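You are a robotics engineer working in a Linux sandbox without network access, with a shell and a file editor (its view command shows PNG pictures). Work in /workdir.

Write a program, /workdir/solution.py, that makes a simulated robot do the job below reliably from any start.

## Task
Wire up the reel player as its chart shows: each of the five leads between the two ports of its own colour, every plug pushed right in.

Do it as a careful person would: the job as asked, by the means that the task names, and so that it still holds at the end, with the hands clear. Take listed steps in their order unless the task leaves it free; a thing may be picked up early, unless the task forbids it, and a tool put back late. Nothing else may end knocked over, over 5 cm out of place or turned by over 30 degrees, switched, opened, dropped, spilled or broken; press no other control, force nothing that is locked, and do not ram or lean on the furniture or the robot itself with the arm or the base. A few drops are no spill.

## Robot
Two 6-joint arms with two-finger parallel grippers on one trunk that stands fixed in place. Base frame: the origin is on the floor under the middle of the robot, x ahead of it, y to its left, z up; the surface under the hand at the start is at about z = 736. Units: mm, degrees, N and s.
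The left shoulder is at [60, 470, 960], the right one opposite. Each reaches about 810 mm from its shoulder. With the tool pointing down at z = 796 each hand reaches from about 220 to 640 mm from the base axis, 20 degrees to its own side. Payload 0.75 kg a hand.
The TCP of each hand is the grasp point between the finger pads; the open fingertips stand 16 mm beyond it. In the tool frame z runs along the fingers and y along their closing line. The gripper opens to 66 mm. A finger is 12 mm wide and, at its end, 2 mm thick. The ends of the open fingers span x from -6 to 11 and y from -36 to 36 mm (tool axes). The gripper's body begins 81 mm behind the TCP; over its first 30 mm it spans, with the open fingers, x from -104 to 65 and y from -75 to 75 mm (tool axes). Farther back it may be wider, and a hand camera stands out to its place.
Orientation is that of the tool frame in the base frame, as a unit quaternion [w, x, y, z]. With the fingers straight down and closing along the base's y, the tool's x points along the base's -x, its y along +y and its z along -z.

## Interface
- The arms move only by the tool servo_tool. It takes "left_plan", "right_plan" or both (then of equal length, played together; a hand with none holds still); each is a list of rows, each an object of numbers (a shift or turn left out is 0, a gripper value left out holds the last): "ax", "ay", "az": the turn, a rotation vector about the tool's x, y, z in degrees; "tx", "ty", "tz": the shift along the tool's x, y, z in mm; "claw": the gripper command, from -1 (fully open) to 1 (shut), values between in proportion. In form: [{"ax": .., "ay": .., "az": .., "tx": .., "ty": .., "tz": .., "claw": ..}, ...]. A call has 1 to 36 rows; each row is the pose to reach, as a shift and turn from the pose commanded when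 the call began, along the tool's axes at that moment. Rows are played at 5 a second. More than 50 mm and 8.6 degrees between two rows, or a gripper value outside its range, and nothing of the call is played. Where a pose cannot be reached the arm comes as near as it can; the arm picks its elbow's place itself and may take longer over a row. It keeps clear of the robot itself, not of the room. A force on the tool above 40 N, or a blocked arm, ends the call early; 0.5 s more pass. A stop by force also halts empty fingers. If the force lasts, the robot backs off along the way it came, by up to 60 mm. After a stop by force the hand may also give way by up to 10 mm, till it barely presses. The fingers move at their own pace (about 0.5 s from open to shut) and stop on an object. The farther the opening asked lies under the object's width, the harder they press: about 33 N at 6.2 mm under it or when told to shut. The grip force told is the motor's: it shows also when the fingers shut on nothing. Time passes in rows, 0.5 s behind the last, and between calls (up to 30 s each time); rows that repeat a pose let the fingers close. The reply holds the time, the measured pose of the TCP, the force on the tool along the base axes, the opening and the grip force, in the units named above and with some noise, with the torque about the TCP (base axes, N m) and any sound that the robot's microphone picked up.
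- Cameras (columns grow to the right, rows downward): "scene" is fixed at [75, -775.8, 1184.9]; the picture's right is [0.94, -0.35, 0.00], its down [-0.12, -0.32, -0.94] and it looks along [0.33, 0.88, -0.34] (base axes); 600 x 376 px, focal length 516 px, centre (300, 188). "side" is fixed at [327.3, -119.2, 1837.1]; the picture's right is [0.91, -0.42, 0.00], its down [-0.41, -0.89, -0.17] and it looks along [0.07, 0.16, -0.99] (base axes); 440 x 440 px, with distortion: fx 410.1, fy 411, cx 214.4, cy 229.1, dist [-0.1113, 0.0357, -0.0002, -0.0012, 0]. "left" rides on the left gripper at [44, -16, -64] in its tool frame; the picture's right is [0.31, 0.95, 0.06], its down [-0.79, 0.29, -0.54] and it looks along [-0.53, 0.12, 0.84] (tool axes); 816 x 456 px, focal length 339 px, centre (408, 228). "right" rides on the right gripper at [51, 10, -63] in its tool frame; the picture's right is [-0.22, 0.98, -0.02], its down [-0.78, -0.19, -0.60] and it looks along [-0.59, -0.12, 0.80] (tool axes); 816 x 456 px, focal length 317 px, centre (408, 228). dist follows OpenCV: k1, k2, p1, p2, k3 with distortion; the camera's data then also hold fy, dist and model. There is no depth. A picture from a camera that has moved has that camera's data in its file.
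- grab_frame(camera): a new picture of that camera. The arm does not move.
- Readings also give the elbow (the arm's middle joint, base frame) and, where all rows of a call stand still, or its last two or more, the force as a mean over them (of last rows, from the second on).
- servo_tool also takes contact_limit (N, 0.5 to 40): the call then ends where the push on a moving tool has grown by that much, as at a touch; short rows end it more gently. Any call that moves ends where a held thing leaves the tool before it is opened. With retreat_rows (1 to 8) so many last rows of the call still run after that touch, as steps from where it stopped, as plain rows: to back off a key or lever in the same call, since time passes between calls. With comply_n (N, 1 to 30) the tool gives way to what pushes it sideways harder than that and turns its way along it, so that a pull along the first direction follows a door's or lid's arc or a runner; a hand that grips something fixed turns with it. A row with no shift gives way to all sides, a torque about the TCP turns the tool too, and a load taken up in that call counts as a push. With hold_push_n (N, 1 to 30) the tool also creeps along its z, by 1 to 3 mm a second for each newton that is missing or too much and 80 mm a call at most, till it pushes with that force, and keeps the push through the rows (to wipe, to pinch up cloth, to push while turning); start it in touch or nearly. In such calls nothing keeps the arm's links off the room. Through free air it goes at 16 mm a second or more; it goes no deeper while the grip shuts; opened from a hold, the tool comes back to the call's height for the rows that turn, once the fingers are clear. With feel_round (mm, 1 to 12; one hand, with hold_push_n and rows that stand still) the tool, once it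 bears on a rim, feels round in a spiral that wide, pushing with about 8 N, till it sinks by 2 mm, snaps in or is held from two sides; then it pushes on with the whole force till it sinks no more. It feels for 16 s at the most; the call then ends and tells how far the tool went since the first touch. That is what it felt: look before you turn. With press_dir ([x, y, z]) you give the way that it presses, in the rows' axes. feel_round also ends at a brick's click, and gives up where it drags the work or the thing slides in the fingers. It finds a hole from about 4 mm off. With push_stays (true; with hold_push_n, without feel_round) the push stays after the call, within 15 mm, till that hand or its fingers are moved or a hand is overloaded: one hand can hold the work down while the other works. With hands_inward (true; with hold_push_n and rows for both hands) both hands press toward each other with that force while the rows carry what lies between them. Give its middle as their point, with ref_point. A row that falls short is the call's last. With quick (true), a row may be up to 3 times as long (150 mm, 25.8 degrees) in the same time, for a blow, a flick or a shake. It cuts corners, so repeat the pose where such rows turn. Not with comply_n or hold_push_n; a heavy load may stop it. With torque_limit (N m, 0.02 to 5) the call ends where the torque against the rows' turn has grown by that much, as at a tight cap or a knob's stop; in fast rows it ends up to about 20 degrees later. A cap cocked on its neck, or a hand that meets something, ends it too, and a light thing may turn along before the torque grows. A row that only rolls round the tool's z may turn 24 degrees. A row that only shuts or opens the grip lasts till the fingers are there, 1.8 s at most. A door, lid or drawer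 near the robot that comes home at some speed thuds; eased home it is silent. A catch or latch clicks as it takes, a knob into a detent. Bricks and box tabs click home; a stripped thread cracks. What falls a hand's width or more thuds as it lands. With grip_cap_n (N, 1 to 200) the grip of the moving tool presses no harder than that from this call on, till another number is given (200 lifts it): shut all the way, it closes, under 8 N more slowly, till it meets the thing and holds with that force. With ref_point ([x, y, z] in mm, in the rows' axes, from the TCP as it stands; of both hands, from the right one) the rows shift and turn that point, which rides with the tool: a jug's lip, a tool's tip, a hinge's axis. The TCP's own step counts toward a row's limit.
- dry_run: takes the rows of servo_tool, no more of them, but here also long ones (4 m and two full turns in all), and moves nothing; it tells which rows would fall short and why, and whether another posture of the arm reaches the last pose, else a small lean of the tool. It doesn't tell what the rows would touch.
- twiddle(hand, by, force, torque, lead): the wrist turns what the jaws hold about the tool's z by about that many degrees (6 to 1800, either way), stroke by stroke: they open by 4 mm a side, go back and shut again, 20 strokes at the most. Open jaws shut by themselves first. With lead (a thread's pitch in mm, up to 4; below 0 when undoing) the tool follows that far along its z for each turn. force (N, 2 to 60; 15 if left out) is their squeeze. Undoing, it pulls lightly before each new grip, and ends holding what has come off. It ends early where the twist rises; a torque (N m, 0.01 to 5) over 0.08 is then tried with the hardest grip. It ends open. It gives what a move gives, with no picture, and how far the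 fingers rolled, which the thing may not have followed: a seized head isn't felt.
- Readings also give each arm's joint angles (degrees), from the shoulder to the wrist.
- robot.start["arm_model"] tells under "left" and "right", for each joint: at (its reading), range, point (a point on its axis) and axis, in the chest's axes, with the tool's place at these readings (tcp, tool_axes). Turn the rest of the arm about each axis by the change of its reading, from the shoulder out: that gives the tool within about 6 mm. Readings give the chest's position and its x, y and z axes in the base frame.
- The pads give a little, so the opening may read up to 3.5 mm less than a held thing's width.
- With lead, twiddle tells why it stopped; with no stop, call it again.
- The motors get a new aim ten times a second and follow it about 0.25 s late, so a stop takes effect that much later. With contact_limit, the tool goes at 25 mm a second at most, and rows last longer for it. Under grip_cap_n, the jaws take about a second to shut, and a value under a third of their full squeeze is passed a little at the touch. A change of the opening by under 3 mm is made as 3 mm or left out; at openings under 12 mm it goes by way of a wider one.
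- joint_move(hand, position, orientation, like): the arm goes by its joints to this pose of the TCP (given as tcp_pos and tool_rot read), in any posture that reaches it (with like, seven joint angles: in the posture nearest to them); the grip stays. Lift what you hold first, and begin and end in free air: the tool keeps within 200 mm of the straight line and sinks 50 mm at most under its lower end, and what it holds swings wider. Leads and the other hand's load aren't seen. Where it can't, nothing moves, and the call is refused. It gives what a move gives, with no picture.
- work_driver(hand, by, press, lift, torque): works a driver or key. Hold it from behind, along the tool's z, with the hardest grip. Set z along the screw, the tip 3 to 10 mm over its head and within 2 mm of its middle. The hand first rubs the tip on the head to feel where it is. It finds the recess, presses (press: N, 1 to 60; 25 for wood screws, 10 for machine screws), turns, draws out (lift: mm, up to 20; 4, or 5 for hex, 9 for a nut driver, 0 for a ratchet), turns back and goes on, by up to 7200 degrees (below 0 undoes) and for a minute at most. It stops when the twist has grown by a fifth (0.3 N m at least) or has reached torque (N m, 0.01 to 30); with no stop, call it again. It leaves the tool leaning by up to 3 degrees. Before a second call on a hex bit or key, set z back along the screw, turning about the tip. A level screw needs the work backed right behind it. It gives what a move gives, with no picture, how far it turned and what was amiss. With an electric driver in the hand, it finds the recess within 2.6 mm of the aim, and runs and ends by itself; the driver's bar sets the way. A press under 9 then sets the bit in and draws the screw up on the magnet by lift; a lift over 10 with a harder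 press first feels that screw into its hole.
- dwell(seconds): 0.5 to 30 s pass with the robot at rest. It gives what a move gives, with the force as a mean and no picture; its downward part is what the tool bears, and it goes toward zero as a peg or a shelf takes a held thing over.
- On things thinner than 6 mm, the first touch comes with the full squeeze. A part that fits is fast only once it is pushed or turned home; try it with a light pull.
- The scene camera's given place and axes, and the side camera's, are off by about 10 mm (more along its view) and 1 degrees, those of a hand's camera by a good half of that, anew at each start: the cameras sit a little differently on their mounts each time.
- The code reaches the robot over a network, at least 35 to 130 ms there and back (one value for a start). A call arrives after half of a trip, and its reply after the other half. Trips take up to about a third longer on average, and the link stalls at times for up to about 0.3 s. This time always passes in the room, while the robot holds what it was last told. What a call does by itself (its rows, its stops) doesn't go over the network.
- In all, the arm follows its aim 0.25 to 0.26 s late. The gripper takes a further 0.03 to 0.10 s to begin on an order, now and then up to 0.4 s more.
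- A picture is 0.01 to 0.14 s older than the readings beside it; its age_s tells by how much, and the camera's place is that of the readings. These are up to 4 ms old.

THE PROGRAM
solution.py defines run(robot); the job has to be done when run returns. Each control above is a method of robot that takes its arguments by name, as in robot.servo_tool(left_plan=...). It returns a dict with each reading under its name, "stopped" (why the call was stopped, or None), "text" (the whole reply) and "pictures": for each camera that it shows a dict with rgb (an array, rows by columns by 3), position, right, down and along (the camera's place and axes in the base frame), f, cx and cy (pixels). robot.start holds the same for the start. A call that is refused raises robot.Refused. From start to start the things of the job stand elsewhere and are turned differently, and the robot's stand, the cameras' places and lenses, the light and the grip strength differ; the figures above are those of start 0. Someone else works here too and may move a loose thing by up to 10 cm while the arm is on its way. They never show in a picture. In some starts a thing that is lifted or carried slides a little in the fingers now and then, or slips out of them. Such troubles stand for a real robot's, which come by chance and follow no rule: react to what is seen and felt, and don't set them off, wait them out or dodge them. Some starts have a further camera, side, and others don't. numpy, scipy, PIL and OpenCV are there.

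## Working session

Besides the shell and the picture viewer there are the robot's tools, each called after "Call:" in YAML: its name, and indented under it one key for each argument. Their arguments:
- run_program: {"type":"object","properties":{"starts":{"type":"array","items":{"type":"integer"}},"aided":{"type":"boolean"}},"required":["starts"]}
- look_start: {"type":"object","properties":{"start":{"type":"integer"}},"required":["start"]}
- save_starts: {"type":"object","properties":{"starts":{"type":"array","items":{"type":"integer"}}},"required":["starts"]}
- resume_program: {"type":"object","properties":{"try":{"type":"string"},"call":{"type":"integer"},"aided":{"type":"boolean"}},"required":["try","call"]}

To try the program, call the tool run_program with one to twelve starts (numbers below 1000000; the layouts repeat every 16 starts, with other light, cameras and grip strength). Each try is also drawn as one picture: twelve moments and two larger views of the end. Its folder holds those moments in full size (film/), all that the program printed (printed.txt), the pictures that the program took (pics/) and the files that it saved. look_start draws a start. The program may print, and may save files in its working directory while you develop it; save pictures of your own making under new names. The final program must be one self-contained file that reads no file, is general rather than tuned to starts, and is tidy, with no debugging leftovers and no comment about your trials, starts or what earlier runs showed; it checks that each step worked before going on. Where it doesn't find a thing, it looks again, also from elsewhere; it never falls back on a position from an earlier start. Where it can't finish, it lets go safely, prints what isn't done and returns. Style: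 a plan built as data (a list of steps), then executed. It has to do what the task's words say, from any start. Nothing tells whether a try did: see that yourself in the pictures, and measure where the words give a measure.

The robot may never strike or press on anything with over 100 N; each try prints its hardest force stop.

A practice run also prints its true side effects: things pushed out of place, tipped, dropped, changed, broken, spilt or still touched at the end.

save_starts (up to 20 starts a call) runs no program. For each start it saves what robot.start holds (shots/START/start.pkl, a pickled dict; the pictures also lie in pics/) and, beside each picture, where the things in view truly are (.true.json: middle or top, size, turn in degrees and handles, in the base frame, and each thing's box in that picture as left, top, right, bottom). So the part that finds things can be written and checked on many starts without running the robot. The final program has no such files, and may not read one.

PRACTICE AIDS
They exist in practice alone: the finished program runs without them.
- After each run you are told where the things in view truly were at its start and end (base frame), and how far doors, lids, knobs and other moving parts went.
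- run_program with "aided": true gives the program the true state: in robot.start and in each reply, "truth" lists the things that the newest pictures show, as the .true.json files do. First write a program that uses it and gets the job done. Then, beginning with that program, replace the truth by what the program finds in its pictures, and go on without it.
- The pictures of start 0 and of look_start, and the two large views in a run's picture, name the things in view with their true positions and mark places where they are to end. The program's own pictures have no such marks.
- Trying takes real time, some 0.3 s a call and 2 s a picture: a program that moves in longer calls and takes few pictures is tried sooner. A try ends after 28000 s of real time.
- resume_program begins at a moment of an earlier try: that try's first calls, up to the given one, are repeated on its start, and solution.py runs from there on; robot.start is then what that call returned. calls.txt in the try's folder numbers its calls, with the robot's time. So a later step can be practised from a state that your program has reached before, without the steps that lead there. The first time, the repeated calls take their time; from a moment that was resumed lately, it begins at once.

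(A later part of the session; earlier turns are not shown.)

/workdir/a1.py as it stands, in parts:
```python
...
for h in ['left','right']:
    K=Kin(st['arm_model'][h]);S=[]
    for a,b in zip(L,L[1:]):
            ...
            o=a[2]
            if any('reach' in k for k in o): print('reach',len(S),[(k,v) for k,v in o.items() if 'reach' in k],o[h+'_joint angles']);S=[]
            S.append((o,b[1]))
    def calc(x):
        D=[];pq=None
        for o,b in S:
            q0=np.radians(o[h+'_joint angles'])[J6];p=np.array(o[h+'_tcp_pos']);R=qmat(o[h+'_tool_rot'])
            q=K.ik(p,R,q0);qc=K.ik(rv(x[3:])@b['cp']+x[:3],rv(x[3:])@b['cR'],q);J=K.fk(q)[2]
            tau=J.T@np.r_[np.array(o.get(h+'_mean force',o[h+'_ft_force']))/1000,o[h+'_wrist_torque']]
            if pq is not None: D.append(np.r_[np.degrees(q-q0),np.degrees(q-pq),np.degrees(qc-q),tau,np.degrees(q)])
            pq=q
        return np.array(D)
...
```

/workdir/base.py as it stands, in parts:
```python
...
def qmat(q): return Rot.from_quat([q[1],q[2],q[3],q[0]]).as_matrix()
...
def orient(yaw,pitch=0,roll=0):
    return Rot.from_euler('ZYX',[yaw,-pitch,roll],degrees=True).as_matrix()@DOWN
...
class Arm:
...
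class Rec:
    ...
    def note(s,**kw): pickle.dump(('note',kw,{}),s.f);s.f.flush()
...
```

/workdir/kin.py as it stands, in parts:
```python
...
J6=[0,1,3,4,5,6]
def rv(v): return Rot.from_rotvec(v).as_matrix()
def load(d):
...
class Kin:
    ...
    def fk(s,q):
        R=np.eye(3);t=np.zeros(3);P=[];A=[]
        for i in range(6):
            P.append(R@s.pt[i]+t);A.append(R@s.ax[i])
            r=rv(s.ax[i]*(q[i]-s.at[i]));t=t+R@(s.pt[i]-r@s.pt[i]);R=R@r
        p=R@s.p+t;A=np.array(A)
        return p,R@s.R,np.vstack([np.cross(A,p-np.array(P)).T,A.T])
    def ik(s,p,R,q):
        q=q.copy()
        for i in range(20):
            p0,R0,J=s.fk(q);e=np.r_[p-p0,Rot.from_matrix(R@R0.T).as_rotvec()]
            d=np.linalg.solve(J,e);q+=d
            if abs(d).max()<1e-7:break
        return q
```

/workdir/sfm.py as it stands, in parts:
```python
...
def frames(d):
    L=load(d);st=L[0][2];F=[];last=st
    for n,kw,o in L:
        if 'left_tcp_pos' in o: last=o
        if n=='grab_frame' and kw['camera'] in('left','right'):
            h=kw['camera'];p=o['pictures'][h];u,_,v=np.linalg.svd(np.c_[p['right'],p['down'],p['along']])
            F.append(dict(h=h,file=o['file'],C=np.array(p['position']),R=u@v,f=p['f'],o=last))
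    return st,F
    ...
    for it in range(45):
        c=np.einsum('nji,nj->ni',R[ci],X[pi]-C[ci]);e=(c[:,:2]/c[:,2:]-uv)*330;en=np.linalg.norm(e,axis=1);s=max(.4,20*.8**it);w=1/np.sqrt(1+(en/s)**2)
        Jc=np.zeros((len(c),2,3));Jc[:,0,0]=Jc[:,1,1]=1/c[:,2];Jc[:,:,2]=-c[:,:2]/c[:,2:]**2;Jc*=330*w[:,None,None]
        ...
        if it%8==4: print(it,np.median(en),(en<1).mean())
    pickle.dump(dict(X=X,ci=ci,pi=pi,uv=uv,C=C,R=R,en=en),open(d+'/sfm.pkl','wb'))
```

```bash
cd /workdir; cat > a4.py <<'EOF'
from sfm import *
d=sys.argv[1];st,F=frames(d);S=pickle.load(open(d+'/sfm.pkl','rb'))
K={h:Kin(st['arm_model'][h]) for h in('left','right')}
for h in K:
    G=[f for f in F if f['h']==h]
    MR=Rot.from_matrix([qmat(f['o'][h+'_tool_rot']).T@f['R'] for f in G]).mean().as_matrix()
    MP=np.array([MR@f['R'].T@(f['C']-f['o'][h+'_tcp_pos']) for f in G]);print(h,MP.mean(0),MP.std(0));MP=MP.mean(0);pq=None;sg=np.zeros(6)
    for f in G:
        f['MR']=MR;f['MP']=MP;o=f['o'];f['q']=K[h].ik(np.array(o[h+'_tcp_pos']),f['R']@MR.T,np.radians(o[h+'_joint angles'])[J6])
        if pq is not None: sg=np.clip(sg+np.degrees(f['q']-pq)/.15,-1,1)
        pq=f['q'];f['sg']=sg
        p,R,J=K[h].fk(f['q']);com=-110*R[:,2];f['g']=(J[:3].T+np.cross(J[3:].T,com))[:,2]/100
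ok=S['en']<1;cnt=np.bincount(S['pi'][ok],minlength=len(S['X']));ok&=cnt[S['pi']]>=3
ci=S['ci'][ok];u,pi=np.unique(S['pi'][ok],return_inverse=True);uv=S['uv'][ok];print('free',np.median(S['en'][ok]),np.sqrt((S['en'][ok]**2).mean()))
def poses(x):
    C=[];R=[]
    for f in F:
        y=x.reshape(2,-1,6)[int(f['h']=='right')]
        p,r,_=K[f['h']].fk(f['q']+np.radians(y[1]+y[2]*f['g']+y[3]*f['sg']+y[4]*(f['q']-K[f['h']].at)))
        C.append(p+r@(f['MP']+y[0,:3]));R.append(r@rv(np.radians(y[0,3:]))@f['MR'])
    return np.array(C),np.array(R)
for name,sig in dict(off=[3,1e-4,1e-4,1e-4],grav=[3,1,1e-4,1e-4],back=[3,1,1,1e-4],gain=[3,1,1e-4,2],all=[3,1,1,2]).items():
    sig=np.tile(np.r_[[4]*3,[.5]*3,np.repeat(sig,6)],2);x=np.zeros(60);X=S['X'][u].copy()
    def res(x,X):
        C,R=poses(x);c=np.einsum('nji,nj->ni',R[ci],X[pi]-C[ci]);return (c[:,:2]/c[:,2:]-uv)*330,c,R
    for it in range(14):
        e,c,R=res(x,X);en=np.linalg.norm(e,axis=1);w=1/np.sqrt(1+(en/max(.7,30*.5**it))**2)
        if it%4==0: Jx0=np.stack([(res(x+1e-3*k,X)[0]-e)*1e3 for k in np.eye(60)],2)
        Jx=Jx0*w[:,None,None];e=e*w[:,None]
        Jc=np.zeros((len(c),2,3));Jc[:,0,0]=Jc[:,1,1]=1/c[:,2];Jc[:,:,2]=-c[:,:2]/c[:,2:]**2;JX=330*w[:,None,None]*Jc@np.swapaxes(R[ci],1,2)
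        V=np.zeros((len(X),3,3))+1e-5*np.eye(3);W=np.zeros((len(X),60,3));g=np.zeros((len(X),3))
        np.add.at(V,pi,np.swapaxes(JX,1,2)@JX);np.add.at(W,pi,np.swapaxes(Jx,1,2)@JX);np.add.at(g,pi,np.einsum('nij,ni->nj',JX,e));Vi=np.linalg.inv(V)
        Jf=Jx.reshape(-1,60);H=Jf.T@Jf+np.diag(1/sig**2)-np.einsum('nij,nkj->ik',W@Vi,W)
        dx=-np.linalg.solve(H,Jf.T@e.ravel()+x/sig**2-np.einsum('nij,nj->i',W@Vi,g));x+=dx;X-=np.einsum('nij,nj->ni',Vi,g+np.einsum('nij,i->nj',W,dx))
    print(name,np.percentile(en,[50,90,99]));sd=np.sqrt(np.diag(np.linalg.inv(H)))
    for a,b in zip(x.reshape(-1,6),sd.reshape(-1,6)):
        if b[0]>2e-4: print('  ',a,b)
EOF
time python3 a4.py runs/003_start0
```

```text
left [ 44.18 -14.68 -63.99] [0.17 0.14 0.16]
right [ 49.54   9.28 -62.6 ] [0.14 0.16 0.16]
free 0.20203496888783126 0.34852461299359233
off [0.37 0.95 8.63]
   [ 6.72  2.43 -4.13 -0.11  0.34 -0.06] [0.16 0.46 0.21 0.02 0.02 0.49]
   [-0.93  0.32 -0.03  2.15  1.69  0.21] [0.02 0.03 0.03 0.02 0.03 0.49]
   [ 6.88 -2.59 -9.5  -0.24  0.06  0.09] [0.1  0.49 0.13 0.01 0.02 0.49]
   [ 1.37  0.51  0.26 -3.41 -0.83  1.5 ] [0.01 0.03 0.03 0.01 0.02 0.49]
grav [0.37 0.95 8.43]
   [ 6.89  2.59 -4.86 -0.1   0.31 -0.06] [0.16 0.46 0.42 0.02 0.03 0.49]
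   [-0.96  0.44  0.04  2.16  1.7   0.22] [0.02 0.12 0.09 0.02 0.03 0.49]
   [0.   0.01 0.03 0.08 0.16 0.  ] [1.   0.01 0.02 0.07 0.08 1.  ]
   [ 6.96 -2.61 -9.41 -0.24  0.05  0.09] [0.1  0.49 0.22 0.01 0.02 0.49]
   [ 1.38  0.69  0.26 -3.41 -0.85  1.49] [0.02 0.09 0.08 0.01 0.03 0.49]
   [ 0.    0.02  0.03  0.02 -0.09  0.01] [1.   0.01 0.02 0.04 0.05 1.  ]
back [0.36 0.94 8.41]
   [ 6.83  2.64 -4.94 -0.1   0.32 -0.07] [0.17 0.46 0.43 0.02 0.03 0.49]
   [-0.95  0.49  0.01  2.15  1.68  0.22] [0.02 0.12 0.1  0.02 0.03 0.49]
   [0.   0.01 0.03 0.09 0.19 0.  ] [1.   0.01 0.02 0.08 0.08 1.  ]
   [-0.01 -0.01  0.   -0.   -0.    0.  ] [0.   0.   0.   0.01 0.   0.01]
   [ 6.93 -2.57 -9.4  -0.24  0.05  0.09] [0.1  0.49 0.22 0.01 0.02 0.49]
   [ 1.37  0.66  0.28 -3.41 -0.85  1.5 ] [0.02 0.1  0.08 0.01 0.03 0.49]
   [ 0.    0.02  0.04  0.03 -0.09  0.  ] [1.   0.01 0.02 0.04 0.05 1.  ]
   [ 0.   -0.    0.   -0.    0.   -0.01] [0. 0. 0. 0. 0. 0.]
gain [0.36 0.93 8.17]
   [ 7.13  2.59 -4.28 -0.11  0.29 -0.07] [0.23 0.47 0.48 0.02 0.03 0.49]
   [-0.95  0.16  0.24  2.14  1.73  0.21] [0.02 0.2  0.17 0.02 0.05 0.49]
   [ 0.   -0.02  0.07  1.25 -0.03  0.  ] [1.   0.03 0.04 0.29 0.14 1.  ]
   [ 0.14  0.07  0.09 -0.98  0.12  0.06] [0.07 0.08 0.06 0.24 0.06 0.04]
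   [ 7.19 -2.63 -9.18 -0.24  0.01  0.1 ] [0.13 0.49 0.26 0.02 0.02 0.49]
   [ 1.41  0.84  0.11 -3.4  -0.83  1.53] [0.02 0.15 0.14 0.01 0.04 0.49]
   [ 0.    0.06 -0.02  0.18 -0.32  0.02] [1.   0.02 0.04 0.16 0.1  1.  ]
   [-0.01  0.16  0.14 -0.11  0.23  0.06] [0.05 0.06 0.06 0.13 0.06 0.02]
all [0.36 0.92 8.13]
   [ 7.09  2.65 -4.29 -0.11  0.3  -0.07] [0.23 0.47 0.49 0.03 0.03 0.49]
   [-0.95  0.27  0.23  2.13  1.71  0.21] [0.02 0.21 0.18 0.02 0.05 0.49]
   [ 0.    0.    0.06  1.31 -0.01  0.  ] [1.   0.03 0.04 0.3  0.14 1.  ]
   [-0.01 -0.01  0.    0.01 -0.    0.  ] [0.   0.   0.   0.01 0.01 0.01]
   [ 0.17  0.12  0.08 -1.04  0.11  0.05] [0.08 0.08 0.06 0.25 0.06 0.04]
   [ 7.21 -2.59 -9.22 -0.24  0.02  0.1 ] [0.13 0.49 0.26 0.02 0.02 0.49]
   [ 1.41  0.81  0.14 -3.4  -0.83  1.54] [0.02 0.15 0.14 0.01 0.04 0.49]
   [ 0.    0.05 -0.02  0.15 -0.3   0.01] [1.   0.02 0.04 0.17 0.1  1.  ]
   [-0.   -0.    0.   -0.   -0.   -0.01] [0. 0. 0. 0. 0. 0.]
   [-0.    0.16  0.14 -0.06  0.23  0.08] [0.05 0.06 0.06 0.13 0.06 0.02]
real	0m22.068s
user	0m26.965s
sys	0m0.068s
```

```bash
cd /workdir; python3 - <<'EOF'
s=open('a4.py').read()
s=s[:s.index('def poses')]+'''
import copy
hi=np.array([f['h']=='right' for f in F])*1
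N=2*5*6
def poses(x):
    C=[];R=[]
    for f in F:
        y=x.reshape(2,-1,6)[int(f['h']=='right')];k=K[f['h']]
        q=f['q']+np.radians(y[1]+y[2]*f['g'])
        r=np.eye(3);t=np.zeros(3);Rs=[]
        for i in range(6):
            m=rv(k.ax[i]*(q[i]-k.at[i]));t=t+r@(k.pt[i]-m@k.pt[i]);r=r@m;Rs.append(r)
        p=r@k.p+t+Rs[1]@(k.pt[2]-k.pt[1])/306*y[3,4]+Rs[2]@(k.pt[4]-k.pt[2])/300*y[3,5];r=r@k.R
        B=rv(np.radians(y[4,3:]));p=B@(p-k.pt[1])+k.pt[1]+y[4,:3];r=B@r
        C.append(p+r@(f['MP']+y[0,:3]));R.append(r@rv(np.radians(y[0,3:]))@f['MR'])
    return np.array(C),np.array(R)
z=1e-4
for name,sig in dict(intr=[z]*6+[3,3,5,5,z,z]+[z]*6,base=[z]*12+[5,5,5,1,1,z],both=[z]*6+[3,3,5,5,z,z]+[5,5,5,1,1,z],all=[1]*6+[3,3,5,5,3,3]+[5,5,5,1,1,z]).items():
    sig=np.tile(np.r_[[6]*3,[.5]*3,[3]*6,sig],2);x=np.zeros(N);X=S['X'][u].copy()
    def res(x,X):
        C,R=poses(x);c=np.einsum('nji,nj->ni',R[ci],X[pi]-C[ci]);n=c[:,:2]/c[:,2:];y=x.reshape(2,-1,6)[hi[ci],3]
        return (n*(1+y[:,:1]/100+y[:,1:2]/100*(n*n).sum(1)[:,None])-uv)*330+y[:,2:4],c,R
'''+s[s.index('    for it in range(14)'):]
s+='''print(np.array([np.median(en[ci==i]) for i in range(len(F))]))
pickle.dump((poses(x),x,X),open(d+'/cal.pkl','wb'))'''
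open('a5.py','w').write(s)
EOF
time python3 a5.py runs/003_start0
```

```text
left [ 44.18 -14.68 -63.99] [0.17 0.14 0.16]
right [ 49.54   9.28 -62.6 ] [0.14 0.16 0.16]
free 0.20203496888783126 0.34852461299359233
intr [0.36 0.93 8.47]
   [ 7.98  2.28 -5.2  -0.07  0.32 -0.03] [0.28 0.49 0.3  0.03 0.04 0.49]
   [-0.91  0.3  -0.02  2.11  1.65  0.22] [0.02 0.03 0.03 0.02 0.03 0.49]
   [ 0.48  0.28 -0.07 -0.61 -0.    0.  ] [0.12 0.06 0.27 0.26 0.   0.  ]
   [ 6.86 -2.96 -9.15 -0.23  0.13  0.07] [0.14 0.5  0.18 0.02 0.03 0.49]
   [ 1.35  0.47  0.28 -3.41 -0.82  1.55] [0.02 0.03 0.03 0.01 0.02 0.49]
   [-0.13 -0.08 -0.61 -0.51 -0.    0.  ] [0.07 0.04 0.16 0.2  0.   0.  ]
base [0.35 0.91 8.62]
   [ 7.86  2.21 -2.72 -0.16  0.11 -0.03] [0.19 0.47 0.25 0.02 0.03 0.49]
   [-0.95 -0.25  0.15  2.07  1.58  0.28] [0.39 0.09 0.03 0.02 0.03 0.49]
   [ 0.37  0.12  0.22 -0.03  0.47  0.  ] [4.61 3.37 4.5  0.37 0.58 0.  ]
   [ 6.54 -2.67 -9.97 -0.25  0.15  0.07] [0.1  0.49 0.14 0.01 0.02 0.49]
   [ 1.42  0.7   0.22 -3.41 -0.82  1.52] [0.39 0.07 0.03 0.01 0.02 0.49]
   [-0.36 -0.12 -0.28 -0.14 -0.46  0.  ] [4.65 3.37 4.53 0.37 0.58 0.  ]
both [0.35 0.9  8.59]
   [ 8.14  2.07 -2.94 -0.11  0.18 -0.03] [0.28 0.51 0.38 0.03 0.04 0.49]
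   [-0.93 -0.29  0.15  2.07  1.59  0.26] [0.39 0.11 0.03 0.02 0.04 0.49]
   [ 0.04  0.11 -0.17 -0.71 -0.    0.  ] [0.12 0.06 0.28 0.29 0.   0.  ]
   [ 0.87 -0.19  0.    0.02  0.42  0.  ] [4.6  3.36 4.5  0.37 0.58 0.  ]
   [ 6.65 -2.97 -9.89 -0.23  0.14  0.07] [0.14 0.5  0.22 0.02 0.03 0.49]
   [ 1.38  0.67  0.23 -3.41 -0.81  1.55] [0.39 0.09 0.03 0.01 0.02 0.49]
   [ 0.01 -0.05 -0.55 -0.   -0.    0.  ] [0.07 0.04 0.17 0.24 0.   0.  ]
   [-0.23 -0.16 -0.24 -0.16 -0.5   0.  ] [4.65 3.37 4.53 0.37 0.58 0.  ]
all [0.34 0.9  8.57]
   [ 8.24  1.92 -3.15 -0.13  0.06 -0.03] [0.36 0.52 0.88 0.03 0.05 0.49]
   [-0.84  0.11  0.1   2.1   1.58  0.26] [0.39 0.19 0.11 0.02 0.05 0.49]
   [0.   0.02 0.03 0.06 0.01 0.01] [1.   0.02 0.03 0.1  0.1  1.  ]
   [ 0.18  0.09 -0.41  0.02  0.33  0.76] [0.14 0.07 0.28 0.4  1.24 1.23]
   [ 0.77  0.27  0.21 -0.08  0.38  0.  ] [4.61 3.84 4.5  0.37 0.58 0.  ]
   [ 6.65 -2.9  -9.85 -0.24  0.13  0.07] [0.27 0.5  0.62 0.02 0.03 0.49]
   [ 1.32  0.61  0.29 -3.41 -0.81  1.54] [0.39 0.16 0.11 0.01 0.04 0.49]
   [ 0.    0.01  0.04  0.04 -0.02 -0.  ] [1.   0.01 0.03 0.05 0.06 1.  ]
   [-0.06 -0.07 -0.4  -0.11 -0.31 -0.1 ] [0.08 0.04 0.17 0.27 1.24 1.22]
   [-0.36 -0.81 -0.7  -0.29 -0.36  0.  ] [4.65 3.86 4.53 0.37 0.59 0.  ]
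[0.41 0.29 0.42 0.31 0.32 0.35 0.39 0.34 0.27 0.23 0.33 0.29 0.21 0.26 0.65 0.28 0.43 0.23 0.52 0.34 0.36 0.25 0.24 0.27 0.31 0.22 0.5  0.24 0.17 0.34 0.3  0.32 0.57 0.28 0.36 0.95 0.45 0.16 0.26
 0.23 0.2  0.22 0.15 0.22 0.37 0.28 0.45 0.21 0.31 0.16 0.16 0.34 0.44 0.54 0.29 0.61 0.13 0.57 0.52 0.6  0.23 0.27 0.51 0.21 0.39 0.41 0.35 0.24 0.32 0.32 0.28 0.18 0.33 0.29 0.21 0.32 0.26 0.27
 0.21 0.28 0.37 0.32 0.28 0.27 0.24 0.37 0.21 0.25 0.33 0.31 0.27 0.37 0.31 0.57 0.27 0.3  0.26 1.73 0.34 0.33 0.31 0.34 0.37 0.23 0.44 0.31 0.38 0.36 7.69 0.68 0.47 0.3  0.36 0.31 0.55 0.5  0.3
 0.56 0.38 0.57 0.58 0.69 0.31 0.42 0.33 0.41 0.48 0.33 0.24 0.66 0.35 0.32 0.36 0.51 0.76 0.34 0.57 0.41 0.47 0.47 0.21 0.39 0.21 0.65 0.94 0.18]
real	0m14.751s
user	0m18.540s
sys	0m0.076s
```

```bash
cd /workdir; cat > a6.py <<'EOF'
from sfm import *
d='runs/003_start0';st,F=frames(d);(C,R),x,X=pickle.load(open(d+'/cal.pkl','rb'))
I=[cv2.imread(f['file']) for f in F];M={}
for h in('left','right'):
    M[h]=cv2.erode((np.percentile([i[...,1] for i,f in zip(I,F) if f['h']==h],90,axis=0)>60).astype('u1'),np.ones((7,7),'u1'))
def ortho(o,u,v,W,H,s,pw=6):
    P=o+(np.arange(W*s)/s)[None,:,None]*u+(np.arange(H*s)/s)[:,None,None]*v;n=np.cross(u,v);acc=0;ws=1e-30;P=P.astype('f4')
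    for i,f in enumerate(F):
        if i in(98,102,109) or 40<i<73 or i>114: continue
        c=(P-C[i].astype('f4'))@R[i].astype('f4');z=np.maximum(c[...,2],1);mx=c[...,0]/z*f['f']+407.5;my=c[...,1]/z*f['f']+227.5
        w=cv2.remap(M[f['h']],mx,my,0)*(abs((o-C[i])@n)/z.astype('f8')**3*1e4)**pw
        acc=acc+w[...,None]*cv2.remap(I[i],mx,my,cv2.INTER_CUBIC);ws=ws+w
    return (acc/ws[...,None]).astype('u1')
if __name__=='__main__':
    top=ortho(np.array([760,450,736.]),np.array([0,-1.,0]),np.array([-1.,0,0]),850,600,2,2)
    for p in X:
        if 740<p[2]<800: cv2.circle(top,(int((450-p[1])*2),int((760-p[0])*2)),1,(0,255,255) if p[2]<778 else (255,0,255),-1)
    cv2.imwrite('v/m.png',top)
    Y=X[(X[:,2]<800)&(X[:,2]>730)&(abs(X[:,0]-540)<90)]
    a=np.radians(16);n=np.array([np.cos(a),np.sin(a),0]);u=np.array([-n[1],n[0],0]);Y=np.c_[Y@n,Y@u,Y[:,2]]
    for lo in range(-420,260,30):
        y=Y[(Y[:,1]>lo)&(Y[:,1]<lo+30)]
        if len(y)>2: print(lo,len(y),np.percentile(y[:,0],[10,30,50]),np.percentile(y[:,2],[0,50,100]))
EOF
python3 a6.py
```

```text
-420 24 [439.18 472.8  473.45] [737.33 783.39 799.4 ]
-360 51 [479.72 482.51 483.38] [736.25 787.68 795.14]
-330 52 [484.09 484.88 485.29] [762.03 789.09 795.73]
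-270 15 [492.05 493.38 493.62] [732.08 773.52 789.11]
-240 21 [494.81 495.21 495.85] [732.28 785.62 790.09]
-180 56 [502.46 503.17 503.59] [730.66 787.71 799.18]
-150 47 [505.05 505.67 507.83] [772.92 791.2  799.41]
-120 54 [508.93 509.81 512.6 ] [757.03 792.38 799.4 ]
-90 64 [512.56 513.47 514.47] [736.48 788.84 799.84]
-60 28 [516.75 517.74 518.37] [741.02 789.46 799.21]
-30 53 [519.41 519.94 520.61] [765.35 787.85 798.97]
0 23 [495.24 522.03 523.83] [734.69 784.94 798.81]
30 4 [528.06 528.2  529.05] [736.28 786.28 796.66]
60 9 [529.12 531.64 565.88] [733.01 795.95 798.29]
90 15 [535.42 538.35 565.49] [738.66 796.62 799.27]
120 16 [535.58 536.23 536.64] [757.87 775.89 796.49]
150 4 [549.25 566.36 569.56] [742.37 797.09 797.67]
180 5 [537.87 540.32 541.87] [738.51 752.75 795.1 ]
240 5 [549.22 549.41 549.79] [768.42 787.14 789.69]
```

View /workdir/v/m.png

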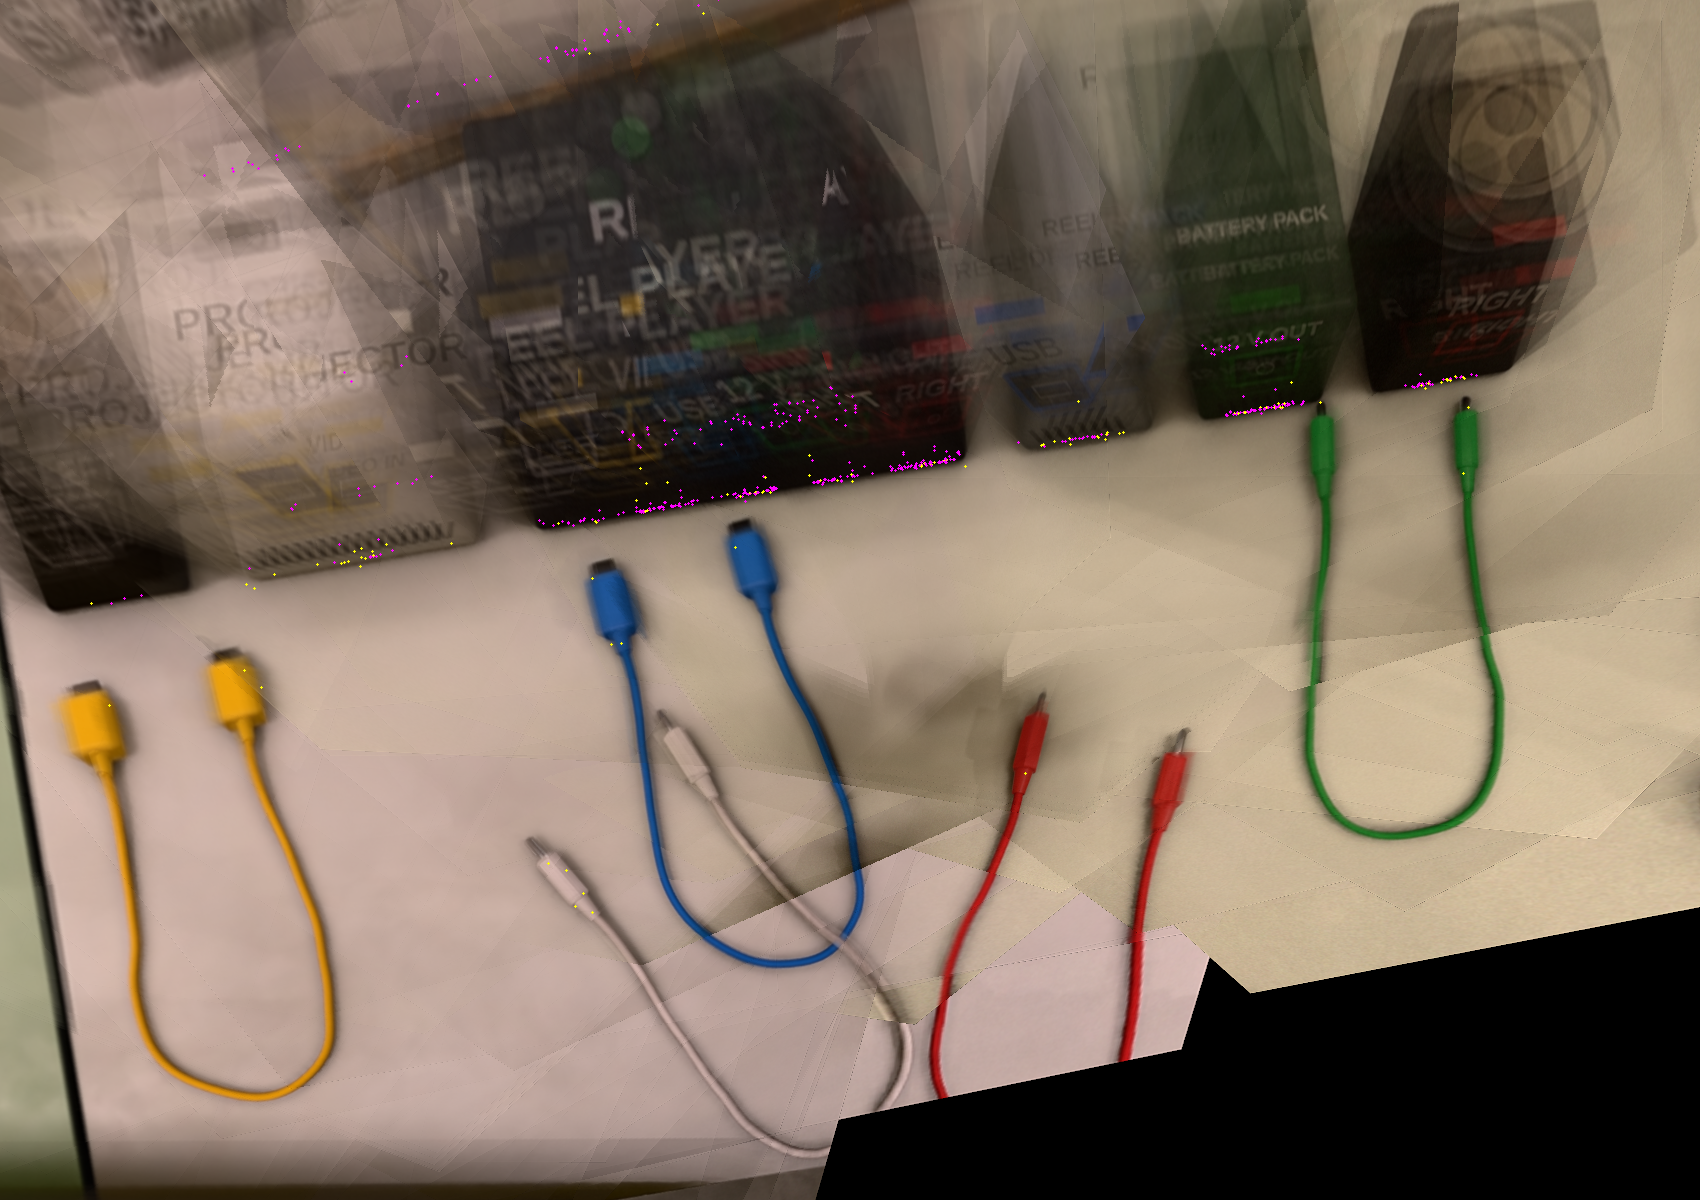

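```bash
cd /workdir; cat > a7.py <<'EOF'
from a6 import *
from scipy.optimize import least_squares
Y=X[(X[:,2]<797)&(X[:,2]>738)&(abs(X[:,0]-525+X[:,1]*.168)<8)]
r=least_squares(lambda p:Y[:,0]*np.cos(p[0])+Y[:,1]*np.sin(p[0])-p[1],[.168,517],loss='cauchy',f_scale=.3);a,dd=r.x;print(np.degrees(a),dd,len(Y))
n=np.array([np.cos(a),np.sin(a),0]);u=np.array([n[1],-n[0],0])
for lo in range(-330,400,40):
    k=(Y@u>lo)&(Y@u<lo+40)
    if k.sum()>2: print(lo,k.sum(),np.median(r.fun[k]).round(2),end='; ')
im=ortho(n*dd+u*-350+[0,0,812],u,np.array([0,0,-1.]),780,80,6,2.5)
cv2.imwrite('v/front0.png',im);im=(255*(im/255)**.7).astype('u1')
cv2.imwrite('v/m.png',np.vstack(np.split(im,3,1)))
EOF
time python3 a7.py
```

```text
9.325107020039049 518.7353279270926 396
-330 6 -1.17; -250 4 -2.76; -210 20 -0.31; -130 5 1.69; -90 17 0.06; -50 52 0.06; -10 42 -0.01; 30 37 0.1; 70 65 0.15; 110 7 0.16; 150 28 0.29; 190 5 0.28; 230 35 -0.02; 270 33 0.15; 310 10 -0.68; 350 26 -0.61; 
real	0m8.134s
user	0m8.827s
sys	0m0.684s
```

View /workdir/v/m.png

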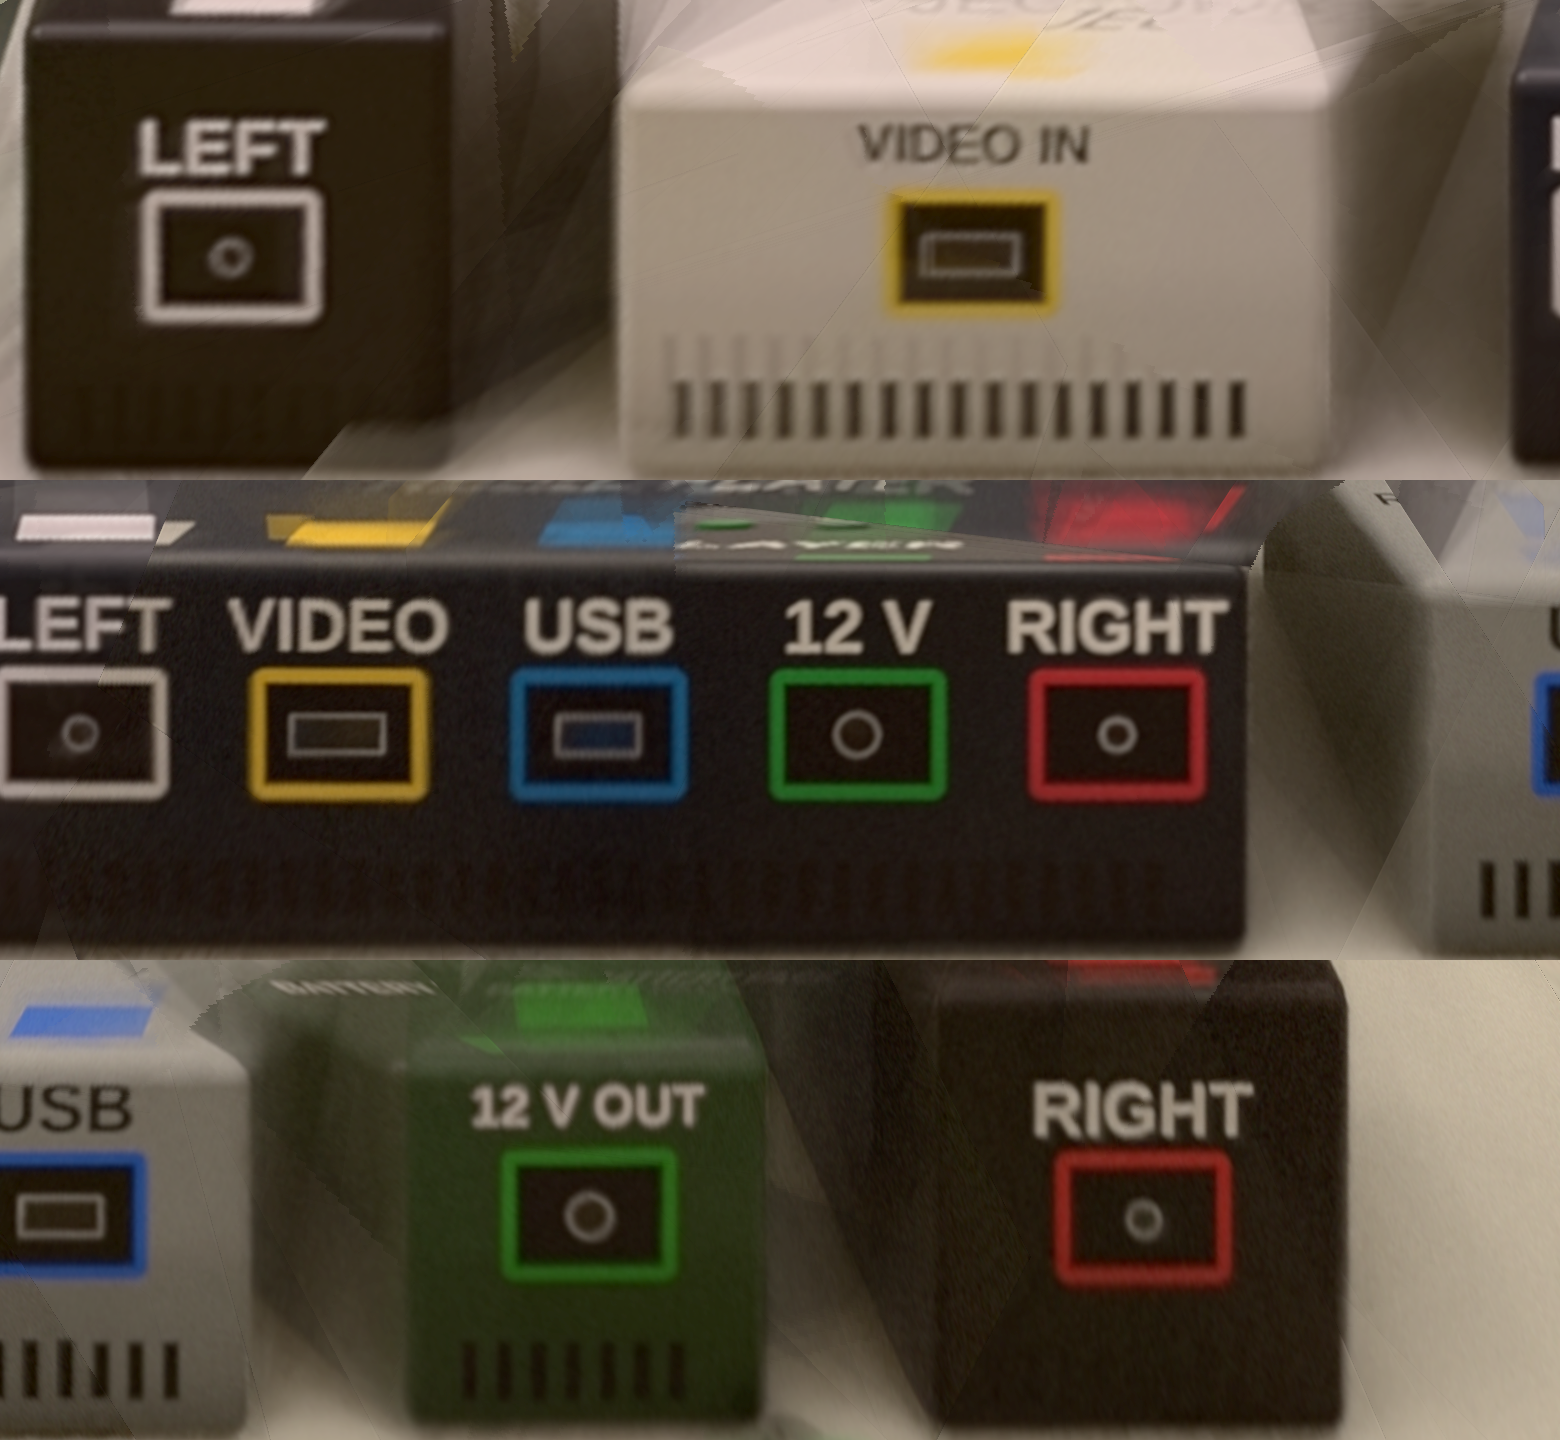

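```bash
cd /workdir; cat base.py > solution.py; sed -n '4,5p;/^class Kin/,$p' kin.py >> solution.py; cat >> solution.py <<'EOF'
def run(robot):
    robot=Rec(robot)
    L=Arm(robot,'left');R=Arm(robot,'right')
    def go(A,*a,**k):
        o=A.go(*a,say=False,**k); robot.note(h=A.h,cp=A.cp,cR=A.cR)
        for k in o:
            if 'reach' in k: print(k,o[k])
    for A,sg in ((L,1),(R,-1)):
        K=Kin(robot.start['arm_model'][A.h]);A.cp,A.cR=K.p.copy(),K.R.copy();A.K=K
        go(A,[380,sg*280,980],orient(0,10))
    for A,p in ((L,[450,30,860]),(R,[450,-250,860])):
        K=A.K
        go(A,p,orient(0,40),hold=2)
        q=K.ik(A.cp,A.cR,np.radians(A.o[A.h+'_joint angles'])[J6])
        for d in [1.5,1.7,1.8,1.9,1.5,1.2,.9,.6,.3,.2,.1,0,-1,-1.1,-1.15,-1.2,0,.5,.55,.6]:
            go(A,*K.fk(q+np.radians(d)*np.array([1,-1,1,1,1,1]))[:2])
        go(A,hold=10)
        go(A,[380,np.sign(p[1])*280,980],orient(0,10))
EOF
cat > a8.py <<'EOF'
from kin import *
import sys
for d in sys.argv[1:]:
  L=load(d);st=L[0][2]
  for h in ['left','right']:
    K=Kin(st['arm_model'][h]);D=[];pq=None
    for a,b in zip(L,L[1:]):
        if b[0]=='note' and b[1]['h']==h:
            o=a[2];q0=np.radians(o[h+'_joint angles'])[J6];p=np.array(o[h+'_tcp_pos']);R=qmat(o[h+'_tool_rot'])
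            q=K.ik(p,R,q0);qc=K.ik(b[1]['cp'],b[1]['cR'],q);J=K.fk(q)[2]
            tau=J.T@np.r_[np.array(o[h+'_ft_force'])/1000,o[h+'_wrist_torque']]
            if pq is not None: D.append(np.r_[np.degrees(q-pq),np.degrees(qc-q),tau,o[h+'_ft_force']])
            pq=q
    D=np.array(D);print(d,h)
    if d==sys.argv[1] and h=='left':
        for r in D: print(r[:6],r[6:12],r[12:18],r[18:])
    u=D[1:5,6:12].mean(0);v=D[12:17,6:12].mean(0);print('half',abs(u-v)/2,'mid',(u+v)/2)
EOF
```

```text
(no output)
```

Call:
run_program:
  starts: [0,1,2,3]

```text
start 0: the program ran to its end; ended at 47 s after 48 calls; force stops 0; side effects: none; picture: runs/004_start0/film.png
truly, at the start (base frame, mm): red sound lead middle [265.0, -67.0, 738.0]; red sound plug middle [391.0, -62.0, 741.0], turned -105.0 degrees; red sound plug middle [372.0, -132.0, 741.0], turned -105.0 degrees; blue usb lead middle [356.0, 78.0, 738.0]; blue usb plug middle [459.0, 145.0, 740.0], turned -77.0 degrees; blue usb plug middle [480.0, 75.0, 740.0], turned -74.0 degrees; white sound lead middle [261.0, 67.0, 739.0]; white sound plug middle [325.0, 171.0, 741.0], turned -50.0 degrees; white sound plug middle [386.0, 109.0, 741.0], turned -58.0 degrees; green power lead middle [419.0, -249.0, 738.0]; green power plug middle [536.0, -209.0, 742.0], turned -88.0 degrees; green power plug middle [538.0, -281.0, 742.0], turned -88.0 degrees; yellow video lead middle [292.0, 340.0, 738.0]; yellow video plug middle [399.0, 402.0, 741.0], turned -77.0 degrees; yellow video plug middle [415.0, 332.0, 741.0], turned -77.0 degrees; tiny paintbrush middle [360.0, -425.0, 779.0], turned 99.0 degrees
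truly, at the end (base frame, mm): red sound lead middle [265.0, -67.0, 738.0]; red sound plug middle [391.0, -62.0, 741.0], turned -105.0 degrees; red sound plug middle [372.0, -132.0, 741.0], turned -105.0 degrees; blue usb lead middle [356.0, 78.0, 738.0]; blue usb plug middle [459.0, 145.0, 740.0], turned -77.0 degrees; blue usb plug middle [480.0, 75.0, 740.0], turned -74.0 degrees; white sound lead middle [261.0, 67.0, 739.0]; white sound plug middle [325.0, 171.0, 741.0], turned -50.0 degrees; white sound plug middle [386.0, 109.0, 741.0], turned -58.0 degrees; green power lead middle [419.0, -249.0, 738.0]; green power plug middle [536.0, -209.0, 742.0], turned -88.0 degrees; green power plug middle [538.0, -281.0, 742.0], turned -88.0 degrees; yellow video lead middle [292.0, 340.0, 738.0]; yellow video plug middle [399.0, 402.0, 741.0], turned -77.0 degrees; yellow video plug middle [415.0, 332.0, 741.0], turned -77.0 degrees; tiny paintbrush middle [360.0, -425.0, 779.0], turned 99.0 degrees

start 1: the program ran to its end; ended at 48 s after 48 calls; force stops 0; side effects: none; picture: runs/004_start1/film.png
truly, at the start (base frame, mm): red sound lead middle [301.0, -83.0, 741.0]; red sound plug middle [427.0, -84.0, 744.0], turned -101.0 degrees; red sound plug middle [409.0, -149.0, 744.0], turned -103.0 degrees; blue usb lead middle [316.0, -53.0, 742.0]; blue usb plug middle [401.0, 37.0, 743.0], turned -61.0 degrees; blue usb plug middle [437.0, -25.0, 743.0], turned -60.0 degrees; white sound lead middle [265.0, 198.0, 741.0]; white sound plug middle [385.0, 237.0, 744.0], turned -89.0 degrees; white sound plug middle [387.0, 165.0, 744.0], turned -89.0 degrees; green power lead middle [358.0, -361.0, 741.0]; green power plug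 middle [439.0, -270.0, 744.0], turned -54.0 degrees; green power plug middle [481.0, -328.0, 744.0], turned -54.0 degrees; yellow video lead middle [324.0, 333.0, 741.0]; yellow video plug middle [444.0, 364.0, 744.0], turned -92.0 degrees; yellow video plug middle [442.0, 292.0, 744.0], turned -92.0 degrees; tiny paintbrush middle [348.0, -439.0, 780.0], turned 97.0 degrees
truly, at the end (base frame, mm): red sound lead middle [301.0, -83.0, 741.0]; red sound plug middle [427.0, -84.0, 744.0], turned -101.0 degrees; red sound plug middle [409.0, -149.0, 744.0], turned -103.0 degrees; blue usb lead middle [316.0, -53.0, 742.0]; blue usb plug middle [401.0, 37.0, 743.0], turned -61.0 degrees; blue usb plug middle [437.0, -25.0, 743.0], turned -60.0 degrees; white sound lead middle [265.0, 198.0, 741.0]; white sound plug middle [385.0, 237.0, 744.0], turned -89.0 degrees; white sound plug middle [387.0, 165.0, 744.0], turned -89.0 degrees; green power lead middle [358.0, -361.0, 741.0]; green power plug middle [439.0, -270.0, 744.0], turned -54.0 degrees; green power plug middle [481.0, -328.0, 744.0], turned -54.0 degrees; yellow video lead middle [324.0, 333.0, 741.0]; yellow video plug middle [444.0, 364.0, 744.0], turned -92.0 degrees; yellow video plug middle [442.0, 292.0, 744.0], turned -92.0 degrees; tiny paintbrush middle [348.0, -439.0, 780.0], turned 97.0 degrees

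start 2: the program ran to its end; ended at 49 s after 48 calls; force stops 0; side effects: none; picture: runs/004_start2/film.png
truly, at the start (base frame, mm): red sound lead middle [269.0, -132.0, 751.0]; red sound plug middle [390.0, -168.0, 753.0], turned -122.0 degrees; red sound plug middle [354.0, -231.0, 753.0], turned -123.0 degrees; blue usb lead middle [310.0, -103.0, 750.0]; blue usb plug middle [415.0, -37.0, 752.0], turned -76.0 degrees; blue usb plug middle [436.0, -107.0, 752.0], turned -75.0 degrees; white sound lead middle [272.0, 51.0, 750.0]; white sound plug middle [385.0, 109.0, 753.0], turned -80.0 degrees; white sound plug middle [398.0, 38.0, 753.0], turned -80.0 degrees; green power lead middle [270.0, -339.0, 750.0]; green power plug middle [392.0, -309.0, 754.0], turned -93.0 degrees; green power plug middle [388.0, -381.0, 754.0], turned -93.0 degrees; yellow video lead middle [401.0, 250.0, 750.0]; yellow video plug middle [526.0, 256.0, 753.0], turned -104.0 degrees; yellow video plug middle [508.0, 187.0, 753.0], turned -104.0 degrees; ribbed waist ring middle [297.0, -544.0, 755.0], turned -98.0 degrees
truly, at the end (base frame, mm): red sound lead middle [269.0, -132.0, 751.0]; red sound plug middle [390.0, -168.0, 753.0], turned -122.0 degrees; red sound plug middle [354.0, -231.0, 753.0], turned -123.0 degrees; blue usb lead middle [310.0, -103.0, 750.0]; blue usb plug middle [415.0, -37.0, 752.0], turned -76.0 degrees; blue usb plug middle [436.0, -107.0, 752.0], turned -75.0 degrees; white sound lead middle [272.0, 51.0, 750.0]; white sound plug middle [385.0, 109.0, 753.0], turned -80.0 degrees; white sound plug middle [398.0, 38.0, 753.0], turned -80.0 degrees; green power lead middle [270.0, -339.0, 750.0]; green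 power plug middle [392.0, -309.0, 754.0], turned -93.0 degrees; green power plug middle [388.0, -381.0, 754.0], turned -93.0 degrees; yellow video lead middle [401.0, 250.0, 750.0]; yellow video plug middle [526.0, 256.0, 753.0], turned -104.0 degrees; yellow video plug middle [508.0, 187.0, 753.0], turned -104.0 degrees; hourglass middle [483.0, 429.0, 818.0], turned -98.0 degrees

start 3: the program ran to its end; ended at 48 s after 48 calls; force stops 0; side effects: none; picture: runs/004_start3/film.png
truly, at the start (base frame, mm): red sound lead middle [280.0, -132.0, 744.0]; red sound plug middle [405.0, -129.0, 746.0], turned -106.0 degrees; red sound plug middle [385.0, -199.0, 746.0], turned -106.0 degrees; blue usb lead middle [305.0, 43.0, 746.0]; blue usb plug middle [418.0, -1.0, 746.0], turned -128.0 degrees; blue usb plug middle [375.0, -59.0, 746.0], turned -128.0 degrees; white sound lead middle [312.0, 122.0, 745.0]; white sound plug middle [438.0, 132.0, 746.0], turned -102.0 degrees; white sound plug middle [419.0, 62.0, 746.0], turned -103.0 degrees; green power lead middle [336.0, -393.0, 744.0]; green power plug middle [456.0, -365.0, 747.0], turned -94.0 degrees; green power plug middle [450.0, -437.0, 747.0], turned -94.0 degrees; yellow video lead middle [274.0, 176.0, 744.0]; yellow video plug middle [376.0, 245.0, 747.0], turned -73.0 degrees; yellow video plug middle [396.0, 176.0, 747.0], turned -72.0 degrees; tiny paintbrush middle [249.0, -501.0, 786.0], turned 86.0 degrees
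truly, at the end (base frame, mm): red sound lead middle [280.0, -132.0, 744.0]; red sound plug middle [405.0, -129.0, 746.0], turned -106.0 degrees; red sound plug middle [385.0, -199.0, 746.0], turned -106.0 degrees; blue usb lead middle [305.0, 43.0, 746.0]; blue usb plug middle [418.0, -1.0, 746.0], turned -128.0 degrees; blue usb plug middle [375.0, -59.0, 746.0], turned -128.0 degrees; white sound lead middle [312.0, 122.0, 745.0]; white sound plug middle [438.0, 132.0, 746.0], turned -102.0 degrees; white sound plug middle [419.0, 62.0, 746.0], turned -103.0 degrees; green power lead middle [336.0, -393.0, 744.0]; green power plug middle [456.0, -365.0, 747.0], turned -94.0 degrees; green power plug middle [450.0, -437.0, 747.0], turned -94.0 degrees; yellow video lead middle [274.0, 176.0, 744.0]; yellow video plug middle [376.0, 245.0, 747.0], turned -73.0 degrees; yellow video plug middle [396.0, 176.0, 747.0], turned -72.0 degrees; hourglass middle [453.0, 457.0, 805.0], turned -94.0 degrees
```

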